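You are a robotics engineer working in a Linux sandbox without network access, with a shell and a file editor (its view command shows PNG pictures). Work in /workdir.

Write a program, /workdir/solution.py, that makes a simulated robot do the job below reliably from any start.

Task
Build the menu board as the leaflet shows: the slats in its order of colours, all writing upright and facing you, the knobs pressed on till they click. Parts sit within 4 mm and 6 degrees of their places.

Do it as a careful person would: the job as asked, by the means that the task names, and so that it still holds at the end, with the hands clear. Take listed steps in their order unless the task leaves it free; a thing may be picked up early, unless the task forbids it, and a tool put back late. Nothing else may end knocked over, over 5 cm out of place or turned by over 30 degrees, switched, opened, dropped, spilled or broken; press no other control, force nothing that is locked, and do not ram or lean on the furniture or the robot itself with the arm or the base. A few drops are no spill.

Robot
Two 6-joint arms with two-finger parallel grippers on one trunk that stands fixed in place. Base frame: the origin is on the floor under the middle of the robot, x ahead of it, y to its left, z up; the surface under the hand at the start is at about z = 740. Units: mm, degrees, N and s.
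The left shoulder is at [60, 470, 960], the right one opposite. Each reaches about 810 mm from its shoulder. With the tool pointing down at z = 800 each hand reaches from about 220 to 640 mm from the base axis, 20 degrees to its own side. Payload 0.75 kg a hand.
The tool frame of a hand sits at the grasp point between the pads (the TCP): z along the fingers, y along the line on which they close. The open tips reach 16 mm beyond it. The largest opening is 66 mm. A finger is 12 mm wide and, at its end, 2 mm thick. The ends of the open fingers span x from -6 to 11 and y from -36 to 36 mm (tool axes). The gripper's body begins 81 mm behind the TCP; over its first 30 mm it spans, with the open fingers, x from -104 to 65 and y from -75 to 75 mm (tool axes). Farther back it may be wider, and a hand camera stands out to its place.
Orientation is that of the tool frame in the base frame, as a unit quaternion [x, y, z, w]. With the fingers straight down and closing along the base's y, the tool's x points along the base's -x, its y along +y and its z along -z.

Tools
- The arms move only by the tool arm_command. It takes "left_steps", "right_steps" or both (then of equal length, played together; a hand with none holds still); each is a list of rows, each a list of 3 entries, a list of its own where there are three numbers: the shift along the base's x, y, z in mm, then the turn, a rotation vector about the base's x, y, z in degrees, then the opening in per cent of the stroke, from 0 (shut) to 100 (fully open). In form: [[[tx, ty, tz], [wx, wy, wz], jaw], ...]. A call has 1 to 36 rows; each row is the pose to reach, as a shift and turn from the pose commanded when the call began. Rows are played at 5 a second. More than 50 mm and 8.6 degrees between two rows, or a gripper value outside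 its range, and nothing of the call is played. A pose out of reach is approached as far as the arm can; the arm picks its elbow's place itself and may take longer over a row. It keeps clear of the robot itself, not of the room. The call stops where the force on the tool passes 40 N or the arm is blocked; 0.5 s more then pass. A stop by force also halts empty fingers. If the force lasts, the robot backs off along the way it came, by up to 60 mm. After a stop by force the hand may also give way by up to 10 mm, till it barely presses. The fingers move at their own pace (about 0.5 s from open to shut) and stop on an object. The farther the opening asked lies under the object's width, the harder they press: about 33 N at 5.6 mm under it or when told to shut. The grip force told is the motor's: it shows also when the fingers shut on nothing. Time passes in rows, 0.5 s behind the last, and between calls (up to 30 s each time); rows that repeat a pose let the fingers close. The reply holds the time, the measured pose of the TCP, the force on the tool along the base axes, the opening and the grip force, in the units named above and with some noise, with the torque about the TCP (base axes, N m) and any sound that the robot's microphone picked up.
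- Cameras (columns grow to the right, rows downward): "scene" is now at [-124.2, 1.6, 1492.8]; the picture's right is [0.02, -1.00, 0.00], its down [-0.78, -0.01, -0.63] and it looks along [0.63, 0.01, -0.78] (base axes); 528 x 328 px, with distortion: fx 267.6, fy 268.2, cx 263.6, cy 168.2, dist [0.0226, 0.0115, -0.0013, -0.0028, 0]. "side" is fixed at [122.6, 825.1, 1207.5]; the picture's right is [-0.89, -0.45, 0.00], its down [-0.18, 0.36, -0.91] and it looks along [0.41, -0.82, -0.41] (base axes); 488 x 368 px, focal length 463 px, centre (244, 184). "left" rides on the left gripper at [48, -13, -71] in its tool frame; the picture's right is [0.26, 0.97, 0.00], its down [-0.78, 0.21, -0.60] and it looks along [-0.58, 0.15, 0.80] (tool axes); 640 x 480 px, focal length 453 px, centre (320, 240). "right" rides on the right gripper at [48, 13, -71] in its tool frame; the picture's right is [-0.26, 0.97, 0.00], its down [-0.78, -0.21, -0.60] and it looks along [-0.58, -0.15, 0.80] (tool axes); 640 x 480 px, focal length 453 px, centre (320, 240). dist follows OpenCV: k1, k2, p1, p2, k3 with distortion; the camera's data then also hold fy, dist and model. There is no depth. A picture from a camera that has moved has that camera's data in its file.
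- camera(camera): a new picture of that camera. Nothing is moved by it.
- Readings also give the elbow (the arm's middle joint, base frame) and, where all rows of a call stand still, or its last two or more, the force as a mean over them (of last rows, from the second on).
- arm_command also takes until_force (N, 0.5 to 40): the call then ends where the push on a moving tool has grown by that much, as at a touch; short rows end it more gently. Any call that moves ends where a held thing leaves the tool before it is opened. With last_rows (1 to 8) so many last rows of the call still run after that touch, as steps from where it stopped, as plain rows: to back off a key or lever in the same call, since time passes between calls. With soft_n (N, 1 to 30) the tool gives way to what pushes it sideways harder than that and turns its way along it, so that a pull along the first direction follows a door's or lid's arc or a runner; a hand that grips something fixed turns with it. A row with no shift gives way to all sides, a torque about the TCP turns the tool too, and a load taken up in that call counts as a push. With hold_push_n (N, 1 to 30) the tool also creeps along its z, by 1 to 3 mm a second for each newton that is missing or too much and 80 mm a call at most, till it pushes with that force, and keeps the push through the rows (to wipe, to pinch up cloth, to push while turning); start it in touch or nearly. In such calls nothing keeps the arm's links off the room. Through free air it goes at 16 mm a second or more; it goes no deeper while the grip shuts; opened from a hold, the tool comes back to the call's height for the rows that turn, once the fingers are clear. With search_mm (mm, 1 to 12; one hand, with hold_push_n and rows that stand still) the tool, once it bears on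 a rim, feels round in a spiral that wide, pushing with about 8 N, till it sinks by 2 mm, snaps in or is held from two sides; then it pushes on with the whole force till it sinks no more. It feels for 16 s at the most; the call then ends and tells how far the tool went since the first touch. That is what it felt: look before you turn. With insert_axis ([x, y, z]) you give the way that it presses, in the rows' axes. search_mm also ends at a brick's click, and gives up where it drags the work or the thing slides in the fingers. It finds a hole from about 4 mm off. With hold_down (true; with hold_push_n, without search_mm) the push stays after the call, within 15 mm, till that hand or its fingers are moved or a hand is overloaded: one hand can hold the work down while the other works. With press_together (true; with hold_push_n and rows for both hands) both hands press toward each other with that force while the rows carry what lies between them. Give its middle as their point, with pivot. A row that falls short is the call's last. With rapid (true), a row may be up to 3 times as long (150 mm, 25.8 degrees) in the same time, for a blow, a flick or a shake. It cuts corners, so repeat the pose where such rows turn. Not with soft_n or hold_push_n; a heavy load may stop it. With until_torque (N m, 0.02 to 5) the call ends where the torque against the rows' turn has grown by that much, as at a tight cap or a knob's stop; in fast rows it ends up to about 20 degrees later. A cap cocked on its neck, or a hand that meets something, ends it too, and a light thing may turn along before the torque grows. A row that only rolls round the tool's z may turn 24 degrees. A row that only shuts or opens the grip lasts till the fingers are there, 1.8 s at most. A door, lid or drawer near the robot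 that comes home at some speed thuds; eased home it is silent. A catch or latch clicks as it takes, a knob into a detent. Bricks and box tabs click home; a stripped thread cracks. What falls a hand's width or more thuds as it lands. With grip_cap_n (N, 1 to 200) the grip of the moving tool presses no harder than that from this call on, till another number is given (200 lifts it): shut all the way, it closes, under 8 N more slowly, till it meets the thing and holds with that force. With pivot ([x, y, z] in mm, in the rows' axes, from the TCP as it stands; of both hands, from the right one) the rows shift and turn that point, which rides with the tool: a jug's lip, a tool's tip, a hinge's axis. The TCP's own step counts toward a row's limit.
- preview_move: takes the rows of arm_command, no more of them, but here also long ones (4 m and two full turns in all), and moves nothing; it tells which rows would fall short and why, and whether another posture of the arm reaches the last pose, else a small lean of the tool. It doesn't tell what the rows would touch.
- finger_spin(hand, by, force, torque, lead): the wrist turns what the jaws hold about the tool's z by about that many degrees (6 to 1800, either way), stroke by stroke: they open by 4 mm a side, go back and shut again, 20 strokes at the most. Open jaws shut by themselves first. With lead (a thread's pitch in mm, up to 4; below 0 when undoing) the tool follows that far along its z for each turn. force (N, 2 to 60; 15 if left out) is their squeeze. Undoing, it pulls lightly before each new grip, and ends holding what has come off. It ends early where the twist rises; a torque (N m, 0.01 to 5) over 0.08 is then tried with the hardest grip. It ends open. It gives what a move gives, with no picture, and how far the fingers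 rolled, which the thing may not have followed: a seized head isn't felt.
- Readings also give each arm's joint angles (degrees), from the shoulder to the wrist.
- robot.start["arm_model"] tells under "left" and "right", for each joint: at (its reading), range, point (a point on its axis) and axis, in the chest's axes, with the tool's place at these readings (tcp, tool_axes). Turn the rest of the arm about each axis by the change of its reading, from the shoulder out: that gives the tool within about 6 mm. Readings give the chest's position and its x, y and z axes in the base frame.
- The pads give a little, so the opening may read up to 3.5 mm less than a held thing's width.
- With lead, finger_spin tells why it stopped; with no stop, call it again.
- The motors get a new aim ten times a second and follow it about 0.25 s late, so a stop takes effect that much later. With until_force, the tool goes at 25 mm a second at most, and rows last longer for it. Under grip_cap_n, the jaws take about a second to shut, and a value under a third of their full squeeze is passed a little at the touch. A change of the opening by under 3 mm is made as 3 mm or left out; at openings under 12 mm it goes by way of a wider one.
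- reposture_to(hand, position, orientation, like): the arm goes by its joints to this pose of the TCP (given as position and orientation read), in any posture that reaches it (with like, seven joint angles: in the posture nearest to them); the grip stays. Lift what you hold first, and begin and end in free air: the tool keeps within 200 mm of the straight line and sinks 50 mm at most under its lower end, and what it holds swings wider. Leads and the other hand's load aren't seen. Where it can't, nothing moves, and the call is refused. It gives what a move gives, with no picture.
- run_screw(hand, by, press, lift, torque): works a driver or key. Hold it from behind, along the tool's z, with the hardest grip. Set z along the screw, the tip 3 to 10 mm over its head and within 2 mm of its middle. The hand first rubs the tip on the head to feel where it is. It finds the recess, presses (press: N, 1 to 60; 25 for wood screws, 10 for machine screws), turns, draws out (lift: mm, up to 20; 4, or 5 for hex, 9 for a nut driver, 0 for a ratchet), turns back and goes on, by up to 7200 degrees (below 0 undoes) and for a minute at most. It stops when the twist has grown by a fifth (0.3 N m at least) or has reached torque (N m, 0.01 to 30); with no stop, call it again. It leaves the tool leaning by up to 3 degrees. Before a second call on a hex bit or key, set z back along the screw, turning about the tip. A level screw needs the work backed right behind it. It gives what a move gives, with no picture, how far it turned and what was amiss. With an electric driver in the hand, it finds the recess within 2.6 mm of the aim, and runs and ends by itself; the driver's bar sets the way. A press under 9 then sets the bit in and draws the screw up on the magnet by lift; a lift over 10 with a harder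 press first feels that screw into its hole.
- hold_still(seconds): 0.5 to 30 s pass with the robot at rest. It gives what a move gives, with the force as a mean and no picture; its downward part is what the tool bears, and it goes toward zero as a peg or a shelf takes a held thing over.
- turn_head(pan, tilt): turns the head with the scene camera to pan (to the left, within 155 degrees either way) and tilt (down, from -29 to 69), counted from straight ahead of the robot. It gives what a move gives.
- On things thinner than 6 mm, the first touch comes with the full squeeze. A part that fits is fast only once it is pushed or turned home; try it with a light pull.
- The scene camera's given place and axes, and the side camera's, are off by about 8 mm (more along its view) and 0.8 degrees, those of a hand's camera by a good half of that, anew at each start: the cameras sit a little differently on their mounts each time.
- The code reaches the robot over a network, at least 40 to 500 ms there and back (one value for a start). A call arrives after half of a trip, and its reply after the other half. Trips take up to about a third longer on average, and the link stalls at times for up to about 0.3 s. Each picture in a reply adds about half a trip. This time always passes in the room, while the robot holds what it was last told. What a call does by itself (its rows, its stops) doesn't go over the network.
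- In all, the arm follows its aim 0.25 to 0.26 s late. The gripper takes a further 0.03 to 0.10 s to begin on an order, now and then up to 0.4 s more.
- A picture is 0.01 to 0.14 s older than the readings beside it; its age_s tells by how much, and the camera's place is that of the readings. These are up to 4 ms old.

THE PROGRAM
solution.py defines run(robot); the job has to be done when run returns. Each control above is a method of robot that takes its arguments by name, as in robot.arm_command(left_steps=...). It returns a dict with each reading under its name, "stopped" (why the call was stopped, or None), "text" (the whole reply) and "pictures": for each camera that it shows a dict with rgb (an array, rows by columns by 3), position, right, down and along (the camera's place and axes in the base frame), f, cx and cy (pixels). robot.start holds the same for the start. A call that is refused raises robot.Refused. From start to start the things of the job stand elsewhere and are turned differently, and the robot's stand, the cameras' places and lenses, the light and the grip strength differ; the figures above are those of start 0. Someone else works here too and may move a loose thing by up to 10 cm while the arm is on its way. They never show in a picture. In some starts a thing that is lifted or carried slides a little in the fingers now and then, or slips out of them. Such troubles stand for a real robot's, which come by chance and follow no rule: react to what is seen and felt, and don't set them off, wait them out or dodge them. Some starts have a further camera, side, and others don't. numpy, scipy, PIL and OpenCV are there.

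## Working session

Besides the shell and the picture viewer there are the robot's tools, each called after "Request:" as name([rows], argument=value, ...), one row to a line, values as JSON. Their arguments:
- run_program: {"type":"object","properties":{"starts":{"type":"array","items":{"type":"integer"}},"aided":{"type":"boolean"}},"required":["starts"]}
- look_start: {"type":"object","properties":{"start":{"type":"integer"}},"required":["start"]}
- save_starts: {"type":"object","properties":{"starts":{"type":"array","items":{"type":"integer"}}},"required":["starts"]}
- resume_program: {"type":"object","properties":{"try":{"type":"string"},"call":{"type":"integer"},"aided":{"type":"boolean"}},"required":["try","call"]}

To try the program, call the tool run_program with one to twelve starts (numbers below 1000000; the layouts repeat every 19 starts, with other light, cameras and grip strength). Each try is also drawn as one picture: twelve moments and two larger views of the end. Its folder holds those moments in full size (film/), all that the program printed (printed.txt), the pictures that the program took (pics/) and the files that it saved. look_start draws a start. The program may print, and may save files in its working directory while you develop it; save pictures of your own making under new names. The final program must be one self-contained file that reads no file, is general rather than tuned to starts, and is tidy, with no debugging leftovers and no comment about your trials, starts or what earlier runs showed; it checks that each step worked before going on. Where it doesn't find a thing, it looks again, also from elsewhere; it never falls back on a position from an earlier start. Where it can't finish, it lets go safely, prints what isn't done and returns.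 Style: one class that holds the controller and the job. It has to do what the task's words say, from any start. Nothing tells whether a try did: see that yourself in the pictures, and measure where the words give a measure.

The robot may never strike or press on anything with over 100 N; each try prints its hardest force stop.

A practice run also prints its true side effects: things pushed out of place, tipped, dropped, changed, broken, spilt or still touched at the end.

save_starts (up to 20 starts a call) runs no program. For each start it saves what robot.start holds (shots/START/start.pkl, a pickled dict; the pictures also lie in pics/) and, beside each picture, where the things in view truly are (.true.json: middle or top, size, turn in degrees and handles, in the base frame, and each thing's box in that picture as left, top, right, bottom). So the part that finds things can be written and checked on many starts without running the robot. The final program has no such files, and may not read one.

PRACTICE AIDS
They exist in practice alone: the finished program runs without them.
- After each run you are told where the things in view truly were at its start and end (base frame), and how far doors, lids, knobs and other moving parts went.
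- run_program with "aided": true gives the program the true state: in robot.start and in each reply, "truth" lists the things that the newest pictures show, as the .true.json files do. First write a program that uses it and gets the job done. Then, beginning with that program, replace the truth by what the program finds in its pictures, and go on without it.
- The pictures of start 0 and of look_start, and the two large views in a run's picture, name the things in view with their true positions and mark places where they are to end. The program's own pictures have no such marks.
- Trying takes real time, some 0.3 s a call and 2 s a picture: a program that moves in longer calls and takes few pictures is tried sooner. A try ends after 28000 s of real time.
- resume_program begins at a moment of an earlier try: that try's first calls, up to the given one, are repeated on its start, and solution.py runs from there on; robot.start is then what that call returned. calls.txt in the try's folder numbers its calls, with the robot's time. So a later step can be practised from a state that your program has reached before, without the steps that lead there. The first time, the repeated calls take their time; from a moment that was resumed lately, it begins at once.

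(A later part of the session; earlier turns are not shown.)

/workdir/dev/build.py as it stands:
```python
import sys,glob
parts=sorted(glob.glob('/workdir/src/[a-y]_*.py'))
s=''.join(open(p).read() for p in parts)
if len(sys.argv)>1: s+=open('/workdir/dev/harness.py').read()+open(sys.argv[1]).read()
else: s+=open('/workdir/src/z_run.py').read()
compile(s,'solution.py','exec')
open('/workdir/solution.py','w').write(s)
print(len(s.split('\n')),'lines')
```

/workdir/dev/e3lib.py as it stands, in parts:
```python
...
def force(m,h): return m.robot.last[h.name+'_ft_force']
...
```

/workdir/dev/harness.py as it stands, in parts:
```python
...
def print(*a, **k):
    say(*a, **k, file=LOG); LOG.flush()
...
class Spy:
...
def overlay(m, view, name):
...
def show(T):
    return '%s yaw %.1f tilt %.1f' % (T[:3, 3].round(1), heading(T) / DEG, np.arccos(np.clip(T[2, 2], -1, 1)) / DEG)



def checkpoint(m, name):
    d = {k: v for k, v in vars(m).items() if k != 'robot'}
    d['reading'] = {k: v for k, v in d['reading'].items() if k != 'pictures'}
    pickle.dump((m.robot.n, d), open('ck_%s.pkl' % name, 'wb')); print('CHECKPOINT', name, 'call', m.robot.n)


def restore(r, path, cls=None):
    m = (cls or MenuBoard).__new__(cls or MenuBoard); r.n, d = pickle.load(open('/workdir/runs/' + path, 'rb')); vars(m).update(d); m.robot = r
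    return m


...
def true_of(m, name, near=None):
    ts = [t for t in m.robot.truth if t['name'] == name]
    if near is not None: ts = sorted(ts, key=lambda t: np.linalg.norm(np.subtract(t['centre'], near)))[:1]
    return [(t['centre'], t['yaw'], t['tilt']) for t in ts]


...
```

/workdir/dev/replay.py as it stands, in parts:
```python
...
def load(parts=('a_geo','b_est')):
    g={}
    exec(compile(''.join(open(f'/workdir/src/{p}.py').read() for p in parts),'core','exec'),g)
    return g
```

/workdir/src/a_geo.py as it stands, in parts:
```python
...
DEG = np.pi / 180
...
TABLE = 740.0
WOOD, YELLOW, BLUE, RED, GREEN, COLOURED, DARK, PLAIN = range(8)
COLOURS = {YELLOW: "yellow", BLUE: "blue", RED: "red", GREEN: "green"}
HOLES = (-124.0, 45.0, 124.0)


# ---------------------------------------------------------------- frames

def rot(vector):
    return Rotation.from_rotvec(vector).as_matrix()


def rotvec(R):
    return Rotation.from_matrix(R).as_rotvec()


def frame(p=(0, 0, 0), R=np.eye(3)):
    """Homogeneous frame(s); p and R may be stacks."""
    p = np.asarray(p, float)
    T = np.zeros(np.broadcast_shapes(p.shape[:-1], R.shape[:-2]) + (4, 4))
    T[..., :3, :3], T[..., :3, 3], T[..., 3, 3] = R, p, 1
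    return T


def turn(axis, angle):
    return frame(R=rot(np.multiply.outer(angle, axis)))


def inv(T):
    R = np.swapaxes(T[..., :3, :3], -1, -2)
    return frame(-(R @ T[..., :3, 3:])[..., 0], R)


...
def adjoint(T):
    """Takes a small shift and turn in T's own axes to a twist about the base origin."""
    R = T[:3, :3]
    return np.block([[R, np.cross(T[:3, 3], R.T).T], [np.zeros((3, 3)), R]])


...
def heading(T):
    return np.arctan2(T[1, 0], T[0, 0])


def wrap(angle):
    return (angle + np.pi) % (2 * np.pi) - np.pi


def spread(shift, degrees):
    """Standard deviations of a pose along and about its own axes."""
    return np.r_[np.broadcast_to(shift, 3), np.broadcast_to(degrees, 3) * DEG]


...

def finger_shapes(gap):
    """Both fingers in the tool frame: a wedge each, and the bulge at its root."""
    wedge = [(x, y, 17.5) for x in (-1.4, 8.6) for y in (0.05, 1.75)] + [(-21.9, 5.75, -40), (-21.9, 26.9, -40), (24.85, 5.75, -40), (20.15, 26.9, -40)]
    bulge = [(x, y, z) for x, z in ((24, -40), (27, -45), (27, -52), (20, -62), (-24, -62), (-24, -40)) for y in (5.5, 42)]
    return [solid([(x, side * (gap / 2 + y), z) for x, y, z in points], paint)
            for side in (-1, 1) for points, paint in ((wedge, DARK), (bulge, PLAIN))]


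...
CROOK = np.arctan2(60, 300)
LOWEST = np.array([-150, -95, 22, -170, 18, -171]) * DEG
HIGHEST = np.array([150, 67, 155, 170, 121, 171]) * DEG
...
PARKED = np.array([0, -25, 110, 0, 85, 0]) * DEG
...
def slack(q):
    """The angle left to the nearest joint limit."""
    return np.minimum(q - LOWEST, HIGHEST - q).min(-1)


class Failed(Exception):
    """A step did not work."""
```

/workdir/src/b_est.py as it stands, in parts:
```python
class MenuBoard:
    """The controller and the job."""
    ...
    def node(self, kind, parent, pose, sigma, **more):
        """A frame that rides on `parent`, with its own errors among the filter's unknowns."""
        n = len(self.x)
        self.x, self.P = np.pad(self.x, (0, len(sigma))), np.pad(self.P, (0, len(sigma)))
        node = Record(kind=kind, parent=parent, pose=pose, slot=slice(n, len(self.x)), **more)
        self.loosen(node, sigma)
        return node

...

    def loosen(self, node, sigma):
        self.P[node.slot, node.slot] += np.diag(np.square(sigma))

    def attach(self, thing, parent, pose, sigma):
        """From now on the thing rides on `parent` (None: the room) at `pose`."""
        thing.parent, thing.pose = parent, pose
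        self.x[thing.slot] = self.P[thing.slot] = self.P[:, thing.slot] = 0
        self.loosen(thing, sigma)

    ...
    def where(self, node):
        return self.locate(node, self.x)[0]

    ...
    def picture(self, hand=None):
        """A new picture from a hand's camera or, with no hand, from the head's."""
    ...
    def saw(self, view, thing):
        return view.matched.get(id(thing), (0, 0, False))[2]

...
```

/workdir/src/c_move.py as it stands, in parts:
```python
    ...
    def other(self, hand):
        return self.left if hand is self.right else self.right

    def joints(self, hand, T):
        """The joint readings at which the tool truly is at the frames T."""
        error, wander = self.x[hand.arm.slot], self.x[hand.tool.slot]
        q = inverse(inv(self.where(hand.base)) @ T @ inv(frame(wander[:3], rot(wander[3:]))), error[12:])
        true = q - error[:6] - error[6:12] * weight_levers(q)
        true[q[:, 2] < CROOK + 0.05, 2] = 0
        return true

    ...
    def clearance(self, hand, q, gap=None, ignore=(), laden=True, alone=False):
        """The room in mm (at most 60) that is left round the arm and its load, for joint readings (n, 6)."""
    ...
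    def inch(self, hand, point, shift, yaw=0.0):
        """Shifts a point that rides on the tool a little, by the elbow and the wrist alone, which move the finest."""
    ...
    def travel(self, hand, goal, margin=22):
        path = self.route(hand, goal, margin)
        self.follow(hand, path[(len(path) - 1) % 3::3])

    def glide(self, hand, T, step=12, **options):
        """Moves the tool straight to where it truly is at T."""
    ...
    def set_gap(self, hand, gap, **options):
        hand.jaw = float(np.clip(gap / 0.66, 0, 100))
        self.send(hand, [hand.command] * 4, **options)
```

```bash
cd /workdir; python3 - <<'EOF'
s=open('src/a_geo.py').read()
s=s.replace("LOWEST = np.array([-150, -95, 22, -170, 18, -171]) * DEG","LOWEST = np.array([-150, -95, 22, -170, 9, -171]) * DEG")
s=s.replace('''def finger_shapes(gap):''','''def holds(kind):
    """Ways to hold a thing: the frames between the pads in its own frame, with the width held."""
    def fan(point, turns, leans=range(-60, 61, 10)):
        return [frame(point, rot(a * DEG * Z) @ rot((180 + lean) * DEG * Y)) for a in turns for lean in leans]
    if kind == "post":
        return np.array(fan((0, 0, 32), (0, 180))), 24
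    if kind == "rail":
        return np.array(fan((0, 0, 2), (0, 180))), 28
    if kind == "knob":
        return np.array(fan((0, 0, 3), range(0, 360, 15), range(-45, 46, 15))), 22
    return np.array(sum((fan((x, 0, 10.5), (0, 180), range(-40, 41, 5)) for x in ((0, -20, 20) if kind == "dish" else (0,))), [])), 6


def finger_shapes(gap):''')
s=s.replace('''HOLES = (-124.0, 45.0, 124.0)
''','''HOLES = (-124.0, 45.0, 124.0)
PADS = (3.0, 0.0, 10.0)  # the middle of the pads in the tool frame
BOTTOM = {"post": -93, "dish": -16, "price": -16, "rail": -13, "knob": -13}
RIM = {"post": 15, "dish": 144, "price": 144, "rail": 181, "knob": 181}  # where a part first meets its seat, over the foot's middle
''')
open('src/a_geo.py','w').write(s)
s=open('src/b_est.py').read()
s=s.replace('''    def loosen(self, node, sigma):
        self.P[node.slot, node.slot] += np.diag(np.square(sigma))
''','''    def loosen(self, node, sigma, about=None):
        """Adds doubt along and about the node's own axes, or those of the frame `about` in the room."""
        A = np.diag(sigma) if about is None else adjoint(inv(self.where(node)) @ about) * sigma
        self.P[node.slot, node.slot] += A @ A.T
''')
open('src/b_est.py','w').write(s)
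EOF
cat > src/d_hand.py <<'EOF'

    # ------------------------------------------------------------ handling

    def look(self, hand=None):
        return self.study(self.picture(hand))

    def park(self, hand):
        if np.abs(hand.q - PARKED).max() > 6 * DEG:
            self.travel(hand, PARKED)

    def ways_to_fit(self, thing, start, goals):
        """Plans that take the thing from the frame `start` into one of its seats `goals`, best first."""
        pads, width = holds(thing.kind)
        grips, slat = pads @ frame(np.negative(PADS)), thing.paint is not None
        entry = RIM[thing.kind] + TABLE + 15 - BOTTOM[thing.kind] - goals[0][2, 3]
        heights = np.linspace(entry + (55 if slat else 30), 0, 24 if slat else 4)
        needed = heights > entry - 32 if slat else heights >= 0
        options = []
        for hand, (k, goal) in itertools.product(self.hands, enumerate(goals)):
            over = self.joints(hand, (frame(np.outer(heights[needed][[0, -1]], Z))[:, None] @ goal @ grips).reshape(-1, 4, 4)).reshape(2, -1, 6)
            for skew in (0, -4, 4, -8, 8) if thing.kind != "post" else (0,):
                takes = start @ pads @ turn(X, skew * DEG) @ frame(np.negative(PADS))
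                q = np.concatenate([[self.joints(hand, frame(lift * Z) @ takes) for lift in (0, 45)], over])
                cost = strain(q).mean(0) + 3 * abs(skew) + 25 * (2 + takes[:, 2, 2] + (goal @ grips)[:, 2, 2]) + 0.2 * np.abs(pads[:, 0, 3])
                options += [(cost[i], hand, k, i, takes[i], q[:2, i]) for i in np.flatnonzero(slack(q).min(0) > 2 * DEG)]
        plans, columns = [], {}
        for cost, hand, k, i, take, q in sorted(options, key=lambda option: option[0])[:300]:
            if plans and cost > min(plan.cost for plan in plans):
                break
            if (hand.name, k, i) not in columns:
                column = self.joints(hand, frame(np.outer(heights, Z)) @ goals[k] @ grips[i])
                room = self.clearance(hand, column, width + 9, [thing], laden=False, alone=True)
                columns[hand.name, k, i] = np.minimum.accumulate(np.where(slack(column) > 0, room, 0))
            room = columns[hand.name, k, i]
            if room[needed][-1] > 3:
                room_at_start = self.clearance(hand, q, width + 18, laden=False, alone=True).min()
                if room_at_start > 2.5:
                    low = heights[room > 3][-1]
                    plans.append(Record(cost=cost + 0.5 * low + 1.5 * max(7 - room_at_start, 0), hand=hand, goal=k, grip=grips[i],
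                                        take=inv(start) @ take, width=width, entry=entry, top=heights[0], low=low))
        return sorted(plans, key=lambda plan: plan.cost)

    def take(self, thing, plan):
        """Closes the hand on the thing and lifts it."""
        hand = plan.hand
        self.park(self.other(hand))
        self.set_gap(hand, plan.width + 18)
        hover = 65 if thing.kind == "post" else 35
        self.travel(hand, self.joints(hand, (frame((hover + 20) * Z) @ self.where(thing) @ plan.take)[None])[0], 15)
        self.loosen(thing, spread((1.5, 1.5, 0), (0, 0, 0.7)))
        if not self.saw(self.look(hand), thing):
            raise Failed(f"the {thing.kind} isn't where it was")
        for height in (hover - 5, 10, 0):
            self.glide(hand, frame(height * Z) @ self.where(thing) @ plan.take)
        self.set_gap(hand, 0)
        if not -3.5 < hand.gap - plan.width < 2:
            raise Failed(f"the fingers missed the {thing.kind}")
        tool = self.where(hand.tool)
        self.attach(thing, hand.tool, self.squared(inv(tool) @ self.where(thing), plan.grip), spread(0.2, 0.2))
        self.loosen(thing, spread((1, 0.2, 1), (0.2, 1, 0.3)), tool @ frame(PADS))
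        hand.load = thing
        self.glide(hand, frame(45 * Z) @ tool, learn=False)
        self.check_load(hand)

    @staticmethod
    def squared(pose, grip):
        """The pose in the hand that a thing at `pose` takes once the flat pads have centred it."""
        error = frame(np.negative(PADS)) @ pose @ grip @ frame(PADS)
        return frame(PADS) @ frame(error[:3, 3] * (1, 0, 1), rot(rotvec(error[:3, :3]) * Y)) @ frame(np.negative(PADS)) @ inv(grip)

    def check_load(self, hand):
        """Looks how the thing sits in the fingers now."""
        view = self.picture(hand)
        for slide, pivot in ((0.4, 0.7), (3, 4), (7, 10)):
            self.loosen(hand.load, spread((slide, 0.05, slide), (0.05, pivot, 0.05)), self.where(hand.tool) @ frame(PADS))
            if self.saw(self.study(view), hand.load):
                return
        raise Failed(f"the {hand.load.kind} isn't seen in the hand")

    def carry_to(self, hand, T):
        """The tool's frame that brings its load to T."""
        return T @ inv(self.where(hand.load)) @ self.where(hand.tool)

    def feel_way(self, hand, goal, entry, aside):
        """Sinks the load in small steps, kept over its seat; tells whether it went past the rim."""
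        thing, bottom = hand.load, frame(BOTTOM[hand.load.kind] * Z)
        rim = (goal @ bottom)[:3, 3] + (*aside, entry)
        ordered = (self.where(thing) @ bottom)[2, 3] - rim[2]
        for _ in range(16):
            T = self.where(thing) @ bottom
            error = T[:3, 3] - rim
            if error[2] < -3.5 or (ordered < -6 and error[2] < -2.2):
                return True
            if ordered < -7:
                break
            step = 0.6 if 1 < error[2] < 4.5 and np.hypot(*error[:2]) > 0.7 else 2.2
            yaw = 0.0 if thing.kind == "knob" else wrap(heading(goal) - heading(T))
            self.inch(hand, T[:3, 3], (*(-0.65 * error[:2]), -step), 0.6 * yaw)
            ordered = min(ordered, max(error[2], 0) + 2) - step if error[2] > 1.5 else ordered - step
        return False

    def seat(self, plan, place):
        """Brings the load over its place on the foot and lowers it in, trying a little aside where it meets the rim."""
        hand, thing = plan.hand, plan.hand.load

        def over(height):
            return self.carry_to(hand, frame(height * Z) @ self.where(self.foot) @ place)
        self.travel(hand, self.joints(hand, over(plan.top)[None])[0], 15)
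        self.check_load(hand)
        for attempt in range(14):
            if thing.paint is not None and attempt == 0:
                self.glide(hand, over(plan.entry + 43))
            self.glide(hand, over(plan.entry + 16))
            self.check_load(hand)
            self.glide(hand, over(plan.entry + 8))
            aside = self.where(self.foot)[:2, :2] @ (0.6 * np.sqrt(attempt) * np.array([1.3 * np.cos(2.6 * attempt), 0.8 * np.sin(2.6 * attempt)]))
            went_in = self.feel_way(hand, self.where(self.foot) @ place, plan.entry, aside)
            if went_in:
                self.check_load(hand)
                T = inv(self.where(self.foot) @ place) @ self.where(thing)
                if T[2, 2] > np.cos(2.5 * DEG) and T[2, 3] < plan.entry - 1.5:
                    break
            self.glide(hand, frame(22 * Z) @ self.where(hand.tool), learn=False)
            self.check_load(hand)
        else:
            raise Failed(f"the {thing.kind} doesn't go in")
        return over

    def let_go(self, plan, parent, pose, sigma):
        hand = plan.hand
        self.set_gap(hand, plan.width + 9)
        self.attach(hand.load, parent, pose, sigma)
        hand.load = None
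        self.glide(hand, frame(plan.clear * Z) @ self.where(hand.tool), learn=False)
EOF
python3 - <<'EOF'
s=open('/workdir/src/a_geo.py').read()
s=s.replace('''class Failed(''','''def strain(q):
    """A cost for postures near a limit, a straight elbow or a straight wrist."""
    near = np.maximum(np.array([10, 10, 25, 15, 25, 15]) - np.minimum(q - LOWEST, HIGHEST - q) / DEG, 0)
    return 0.05 * (near ** 2).sum(-1)


class Failed(''')
open('/workdir/src/a_geo.py','w').write(s)
EOF
cat > dev/e7.py <<'EOF'
exec(open('/workdir/dev/e3lib.py').read())
NAMES={'post':'grooved post','dish':'dish slat','price':'price slat','rail':'top rail','knob':'post knob'}
_look=MenuBoard.study
def study(m,v):
    _look(m,v)
    if not hasattr(v,'done'): v.done=1;overlay(m,v,'v%03d'%m.robot.n)
    return v
MenuBoard.study=study
_feel=MenuBoard.feel_way
def feel(m,h,goal,entry,aside):
    n=m.robot.n;ok=_feel(m,h,goal,entry,aside);b=frame(BOTTOM[h.load.kind]*Z)
    print('  feel',m.robot.n,ok,'steps',m.robot.n-n,aside,(inv(goal@b)@m.where(h.load)@b)[:3,3]-(0,0,entry),m.x[h.load.slot][3:]/DEG,force(m,h));return ok
MenuBoard.feel_way=feel
def fit(m,t,places):
    t0=time.process_time();P=m.ways_to_fit(t,m.where(t),[m.where(m.foot)@p for p in places]);p=P[0];L=places[p.goal];h=p.hand
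    print(t.kind,m.robot.n,h.name,'cost %.0f low %.0f'%(p.cost,p.low),show(p.grip),'%.1fs'%(time.process_time()-t0))
    m.take(t,p);over=m.seat(p,L)
    m.glide(h,over(p.low if p.low else -3),step=5,learn=False);print('  down',(inv(m.where(m.foot)@L)@m.where(t))[:3,3],force(m,h))
    if t.kind=='knob': checkpoint(m,'knob');return
    p.clear=max(p.top-p.low,80 if t.kind=='post' else 45);m.let_go(p,m.foot,L,spread(.3,.15));v=m.look(h);m.picture()
    print('  after',v.matched.get(id(t)),show(m.where(t)),true_of(m,NAMES[t.kind],m.where(t)[:3,3]),true_of(m,'menu board foot'))
def run(robot):
    r=Spy(robot);m=restore(r,'007_start14/ck_cal.pkl')
    for t,x in zip(m.posts,HOLES): fit(m,t,[frame((x,0,88))@turn(Z,a) for a in(0,np.pi)])
    checkpoint(m,'posts')
    for level,c in enumerate((YELLOW,BLUE,RED,GREEN)):
        for k,x in(('dish',-39.5),('price',84.5)): fit(m,m.slats[k,c],[frame((x,0,31+32*level))])
        checkpoint(m,'level%d'%level)
    fit(m,m.rail,[frame((0,0,157))]);checkpoint(m,'rail')
    fit(m,m.knobs[0],[frame((124,0,183))@turn(Z,a*DEG) for a in range(0,360,45)])
EOF
python3 dev/build.py dev/e7.py
```

```text
1061 lines
```

Request:
resume_program(try="007_start14", call=33, aided=true)

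```text
start 14: the program ran to its end; ended at 733 s after 358 calls; force stops 0; side effects: menu knob0 is still touched; picture: runs/019_start14/film.png
truly, at the start (base frame, mm): menu board foot middle [442.0, -4.0, 755.0], turned -95.0 degrees; grooved post middle [274.0, -356.0, 839.0], turned -88.0 degrees; grooved post middle [354.0, -352.0, 839.0], turned -88.0 degrees; grooved post middle [434.0, -349.0, 839.0], turned -88.0 degrees; dish slat middle [377.0, 276.0, 761.0], turned -73.0 degrees; dish slat middle [263.0, 241.0, 761.0], turned -73.0 degrees; dish slat middle [435.0, 293.0, 761.0], turned -73.0 degrees; dish slat middle [320.0, 258.0, 761.0], turned -73.0 degrees; price slat middle [380.0, -242.0, 761.0], turned -82.0 degrees; price slat middle [499.0, -226.0, 761.0], turned -82.0 degrees; price slat middle [321.0, -250.0, 761.0], turned -82.0 degrees; price slat middle [440.0, -234.0, 761.0], turned -82.0 degrees; top rail middle [238.0, -58.0, 753.0], turned 80.0 degrees; post knob middle [379.0, -456.0, 753.0], turned -68.0 degrees; post knob middle [345.0, -103.0, 753.0], turned -130.0 degrees; post knob middle [289.0, -486.0, 753.0], turned -34.0 degrees
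truly, at the end (base frame, mm): menu board foot middle [442.0, -4.0, 755.0], turned -95.0 degrees; grooved post middle [454.0, 120.0, 843.0], turned 86.0 degrees; grooved post middle [438.0, -49.0, 843.0], turned -96.0 degrees; grooved post middle [431.0, -127.0, 843.0], turned -95.0 degrees; dish slat middle [446.0, 35.0, 786.0], turned -95.0 degrees; dish slat middle [446.0, 35.0, 818.0], turned -95.0 degrees; dish slat middle [446.0, 34.0, 849.0], turned -95.0 degrees; dish slat middle [446.0, 34.0, 881.0], turned -95.0 degrees; price slat middle [434.0, -88.0, 786.0], turned -95.0 degrees; price slat middle [435.0, -88.0, 818.0], turned -95.0 degrees; price slat middle [435.0, -88.0, 849.0], turned -96.0 degrees; price slat middle [435.0, -88.0, 881.0], turned -95.0 degrees; top rail middle [442.0, -4.0, 912.0], turned -95.0 degrees; post knob middle [431.0, -128.0, 939.0], turned -94.0 degrees; post knob middle [345.0, -103.0, 753.0], turned -130.0 degrees; post knob middle [289.0, -486.0, 753.0], turned -34.0 degrees
```

```bash
cd /workdir; d=$(ls -d runs/* | tail -1); cut -c1-200 $d/log.txt
```

```text
post 33 right cost 18 low 0 [-9.6  0.  36.1] yaw -0.0 tilt 130.0 0.0s
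  feel 56 True steps 8 [0. 0.] [ 1.41  0.06 -4.44] [ 0.56 -0.56  0.05] [2.1, 4.1, 0.7]
  down [1.48 1.05 0.91] [-5.8, -6.0, 3.7]
  after (np.float64(38.0), np.int64(38), np.True_) [453.6 119.7 843.4] yaw 84.8 tilt 0.0 [([453.0, 119.0, 843.0], 85.0, 0)] [([442.0, -4.0, 755.0], -95.0, 0)]
post 62 right cost 1 low 0 [-1.2  0.  42.4] yaw -0.0 tilt 170.0 0.0s
  feel 81 True steps 5 [0. 0.] [-0.6  -0.53 -3.73] [0.67 0.32 0.02] [1.6, 3.2, 0.9]
  down [-0.51  0.24  0.6 ] [-2.1, -2.1, 6.8]
  after (np.float64(0.0), np.int64(0), np.False_) [438.5 -48.4 843.1] yaw -95.2 tilt 0.1 [([438.0, -49.0, 843.0], -95.0, 0)] [([442.0, -4.0, 755.0], -95.0, 0)]
post 87 right cost 0 low 0 [ 3.  0. 42.] yaw 180.0 tilt 180.0 0.1s
  feel 107 True steps 6 [0. 0.] [ 0.69 -0.51 -5.9 ] [ 0.56 -0.8  -0.16] [2.6, 2.1, 1.3]
  down [0.49 0.6  0.68] [-1.3, -1.7, 6.5]
  after (np.float64(36.0), np.int64(36), np.True_) [ 431.6 -126.9  843.2] yaw -95.2 tilt 0.1 [([431.0, -127.0, 843.0], -95.0, 0)] [([442.0, -4.0, 755.0], -95.0, 0)]
CHECKPOINT posts call 113
dish 113 left cost 27 low 32 [20.3  0.  20.9] yaw 180.0 tilt 165.0 0.9s
  feel 136 True steps 7 [0. 0.] [-0.26  0.45 -4.85] [ 0.13 -0.4   0.01] [3.5, -5.6, 2.1]
  down [ 1.92  0.91 37.84] [0.9, -0.1, 0.6]
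  after (np.float64(4.0), np.int64(4), np.False_) [446.2  35.7 786.3] yaw -95.2 tilt 0.1 [([446.0, 35.0, 786.0], -95.0, 0)] [([442.0, -4.0, 755.0], -95.0, 0)]
price 142 right cost 36 low 72 [ 3.9  0.  20.2] yaw 180.0 tilt 175.0 0.8s
  feel 166 True steps 8 [0. 0.] [ 0.57 -0.3  -7.27] [-0.17 -0.   -0.02] [2.1, 2.7, 1.3]
  down [ 0.21 -0.06 71.64] [-0.6, -1.1, 0.6]
  after (np.float64(28.0), np.int64(28), np.True_) [434.6 -87.8 786.2] yaw -95.2 tilt 0.3 [([434.0, -88.0, 786.0], -95.0, 0)] [([442.0, -4.0, 755.0], -95.0, 0)]
CHECKPOINT level0 call 172
dish 172 left cost 17 low 0 [20.3  0.  20.9] yaw 180.0 tilt 165.0 0.2s
  feel 193 True steps 5 [0. 0.] [-0.48 -0.49 -7.63] [ 0.07 -0.23  0.03] [7.0, -7.2, 0.6]
  down [0.93 0.87 2.74] [0.1, 0.3, 2.5]
  after (np.float64(13.0), np.int64(17), np.True_) [446.7  35.6 818.4] yaw -95.1 tilt 0.0 [([446.0, 34.0, 818.0], -95.0, 0)] [([442.0, -4.0, 755.0], -95.0, 0)]
price 199 right cost 20 low 40 [ 3.9  0.  20.2] yaw 180.0 tilt 175.0 0.6s
  feel 221 True steps 6 [0. 0.] [-0.03  0.68 -3.75] [-0.19 -0.24  0.01] [1.6, 1.3, 2.1]
  down [ 0.17  0.01 38.33] [0.2, 0.6, 1.1]
  after (np.float64(34.0), np.int64(36), np.True_) [435.4 -87.4 818. ] yaw -95.2 tilt 0.1 [([435.0, -87.0, 818.0], -95.0, 0)] [([442.0, -4.0, 755.0], -95.0, 0)]
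CHECKPOINT level1 call 227
dish 227 left cost 2 low 0 [-5.5  0.  19.4] yaw -0.0 tilt 165.0 0.0s
  feel 250 True steps 7 [0. 0.] [-0.2   0.01 -6.  ] [-0.13  0.18  0.07] [3.6, -4.7, 1.1]
  down [1.53 0.33 0.55] [0.4, -0.1, 0.6]
  after (np.float64(61.0), np.int64(67), np.True_) [446.5  35.5 850.1] yaw -95.4 tilt 0.4 [([446.0, 34.0, 849.0], -95.0, 0)] [([442.0, -4.0, 755.0], -95.0, 0)]
price 256 right cost 3 low 5 [ 3.9  0.  20.2] yaw 180.0 tilt 175.0 0.2s
  feel 280 True steps 8 [0. 0.] [ 0.15 -0.07 -6.95] [ 0.08  0.03 -0.  ] [2.0, 1.9, 1.9]
  down [0.29 0.4  5.15] [0.0, 0.4, 1.1]
  after (np.float64(41.0), np.int64(43), np.True_) [434.9 -87.5 850.1] yaw -95.2 tilt 0.2 [([435.0, -88.0, 849.0], -95.0, 0)] [([442.0, -4.0, 755.0], -95.0, 0)]
CHECKPOINT level2 call 286
dish 286 left cost 5 low 0 [-5.5  0.  19.4] yaw -0.0 tilt 165.0 0.0s
  feel 311 True steps 9 [0. 0.] [ 0.66 -0.79 -6.3 ] [-0.03 -0.32  0.12] [3.7, -3.6, 0.4]
  down [ 0.98 -0.04 -0.27] [0.7, -0.4, 1.4]
  after (np.float64(70.0), np.int64(75), np.True_) [446.6  35.5 882.2] yaw -95.2 tilt 0.1 [([446.0, 34.0, 881.0], -95.0, 0)] [([442.0, -4.0, 755.0], -95.0, 0)]
price 317 right cost 0 low 0 [ 3.9  0.  20.2] yaw 180.0 tilt 175.0 0.0s
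  feel 339 True steps 6 [0. 0.] [ 0.37 -0.23 -5.96] [0.08 0.02 0.01] [2.7, 1.9, 1.1]
  down [-0.68  1.08 -1.36] [1.6, 0.8, 4.8]
  after (np.float64(51.0), np.int64(55), np.True_) [435.4 -87.6 882. ] yaw -95.3 tilt 0.3 [([435.0, -87.0, 881.0], -95.0, 0)] [([442.0, -4.0, 755.0], -95.0, 0)]
CHECKPOINT level3 call 345
rail 345 right cost 32 low 0 [ 6.2  0.  10.4] yaw 180.0 tilt 160.0 0.1s
  feel 363 True steps 4 [0. 0.] [ 0.72 -0.03 -7.12] [-0.04 -0.21  1.3 ] [4.2, 4.1, 0.7]
  down [-1.25  2.52  0.63] [3.6, 4.4, 7.9]
  after (np.float64(47.0), np.int64(49), np.True_) [442.7  -4.1 912.3] yaw -95.2 tilt 0.1 [([442.0, -5.0, 912.0], -95.0, 0)] [([442.0, -4.0, 755.0], -95.0, 0)]
CHECKPOINT rail call 369
knob 369 right cost 0 low 0 [-3.  0. 13.] yaw -0.0 tilt 180.0 0.2s
  feel 389 True steps 5 [0. 0.] [ 0.24 -0.06 -3.6 ] [ 0.1  -1.22  0.02] [3.8, 3.8, 0.9]
  down [-1.68  0.41  1.12] [2.2, 1.2, 10.2]
CHECKPOINT knob call 391
```

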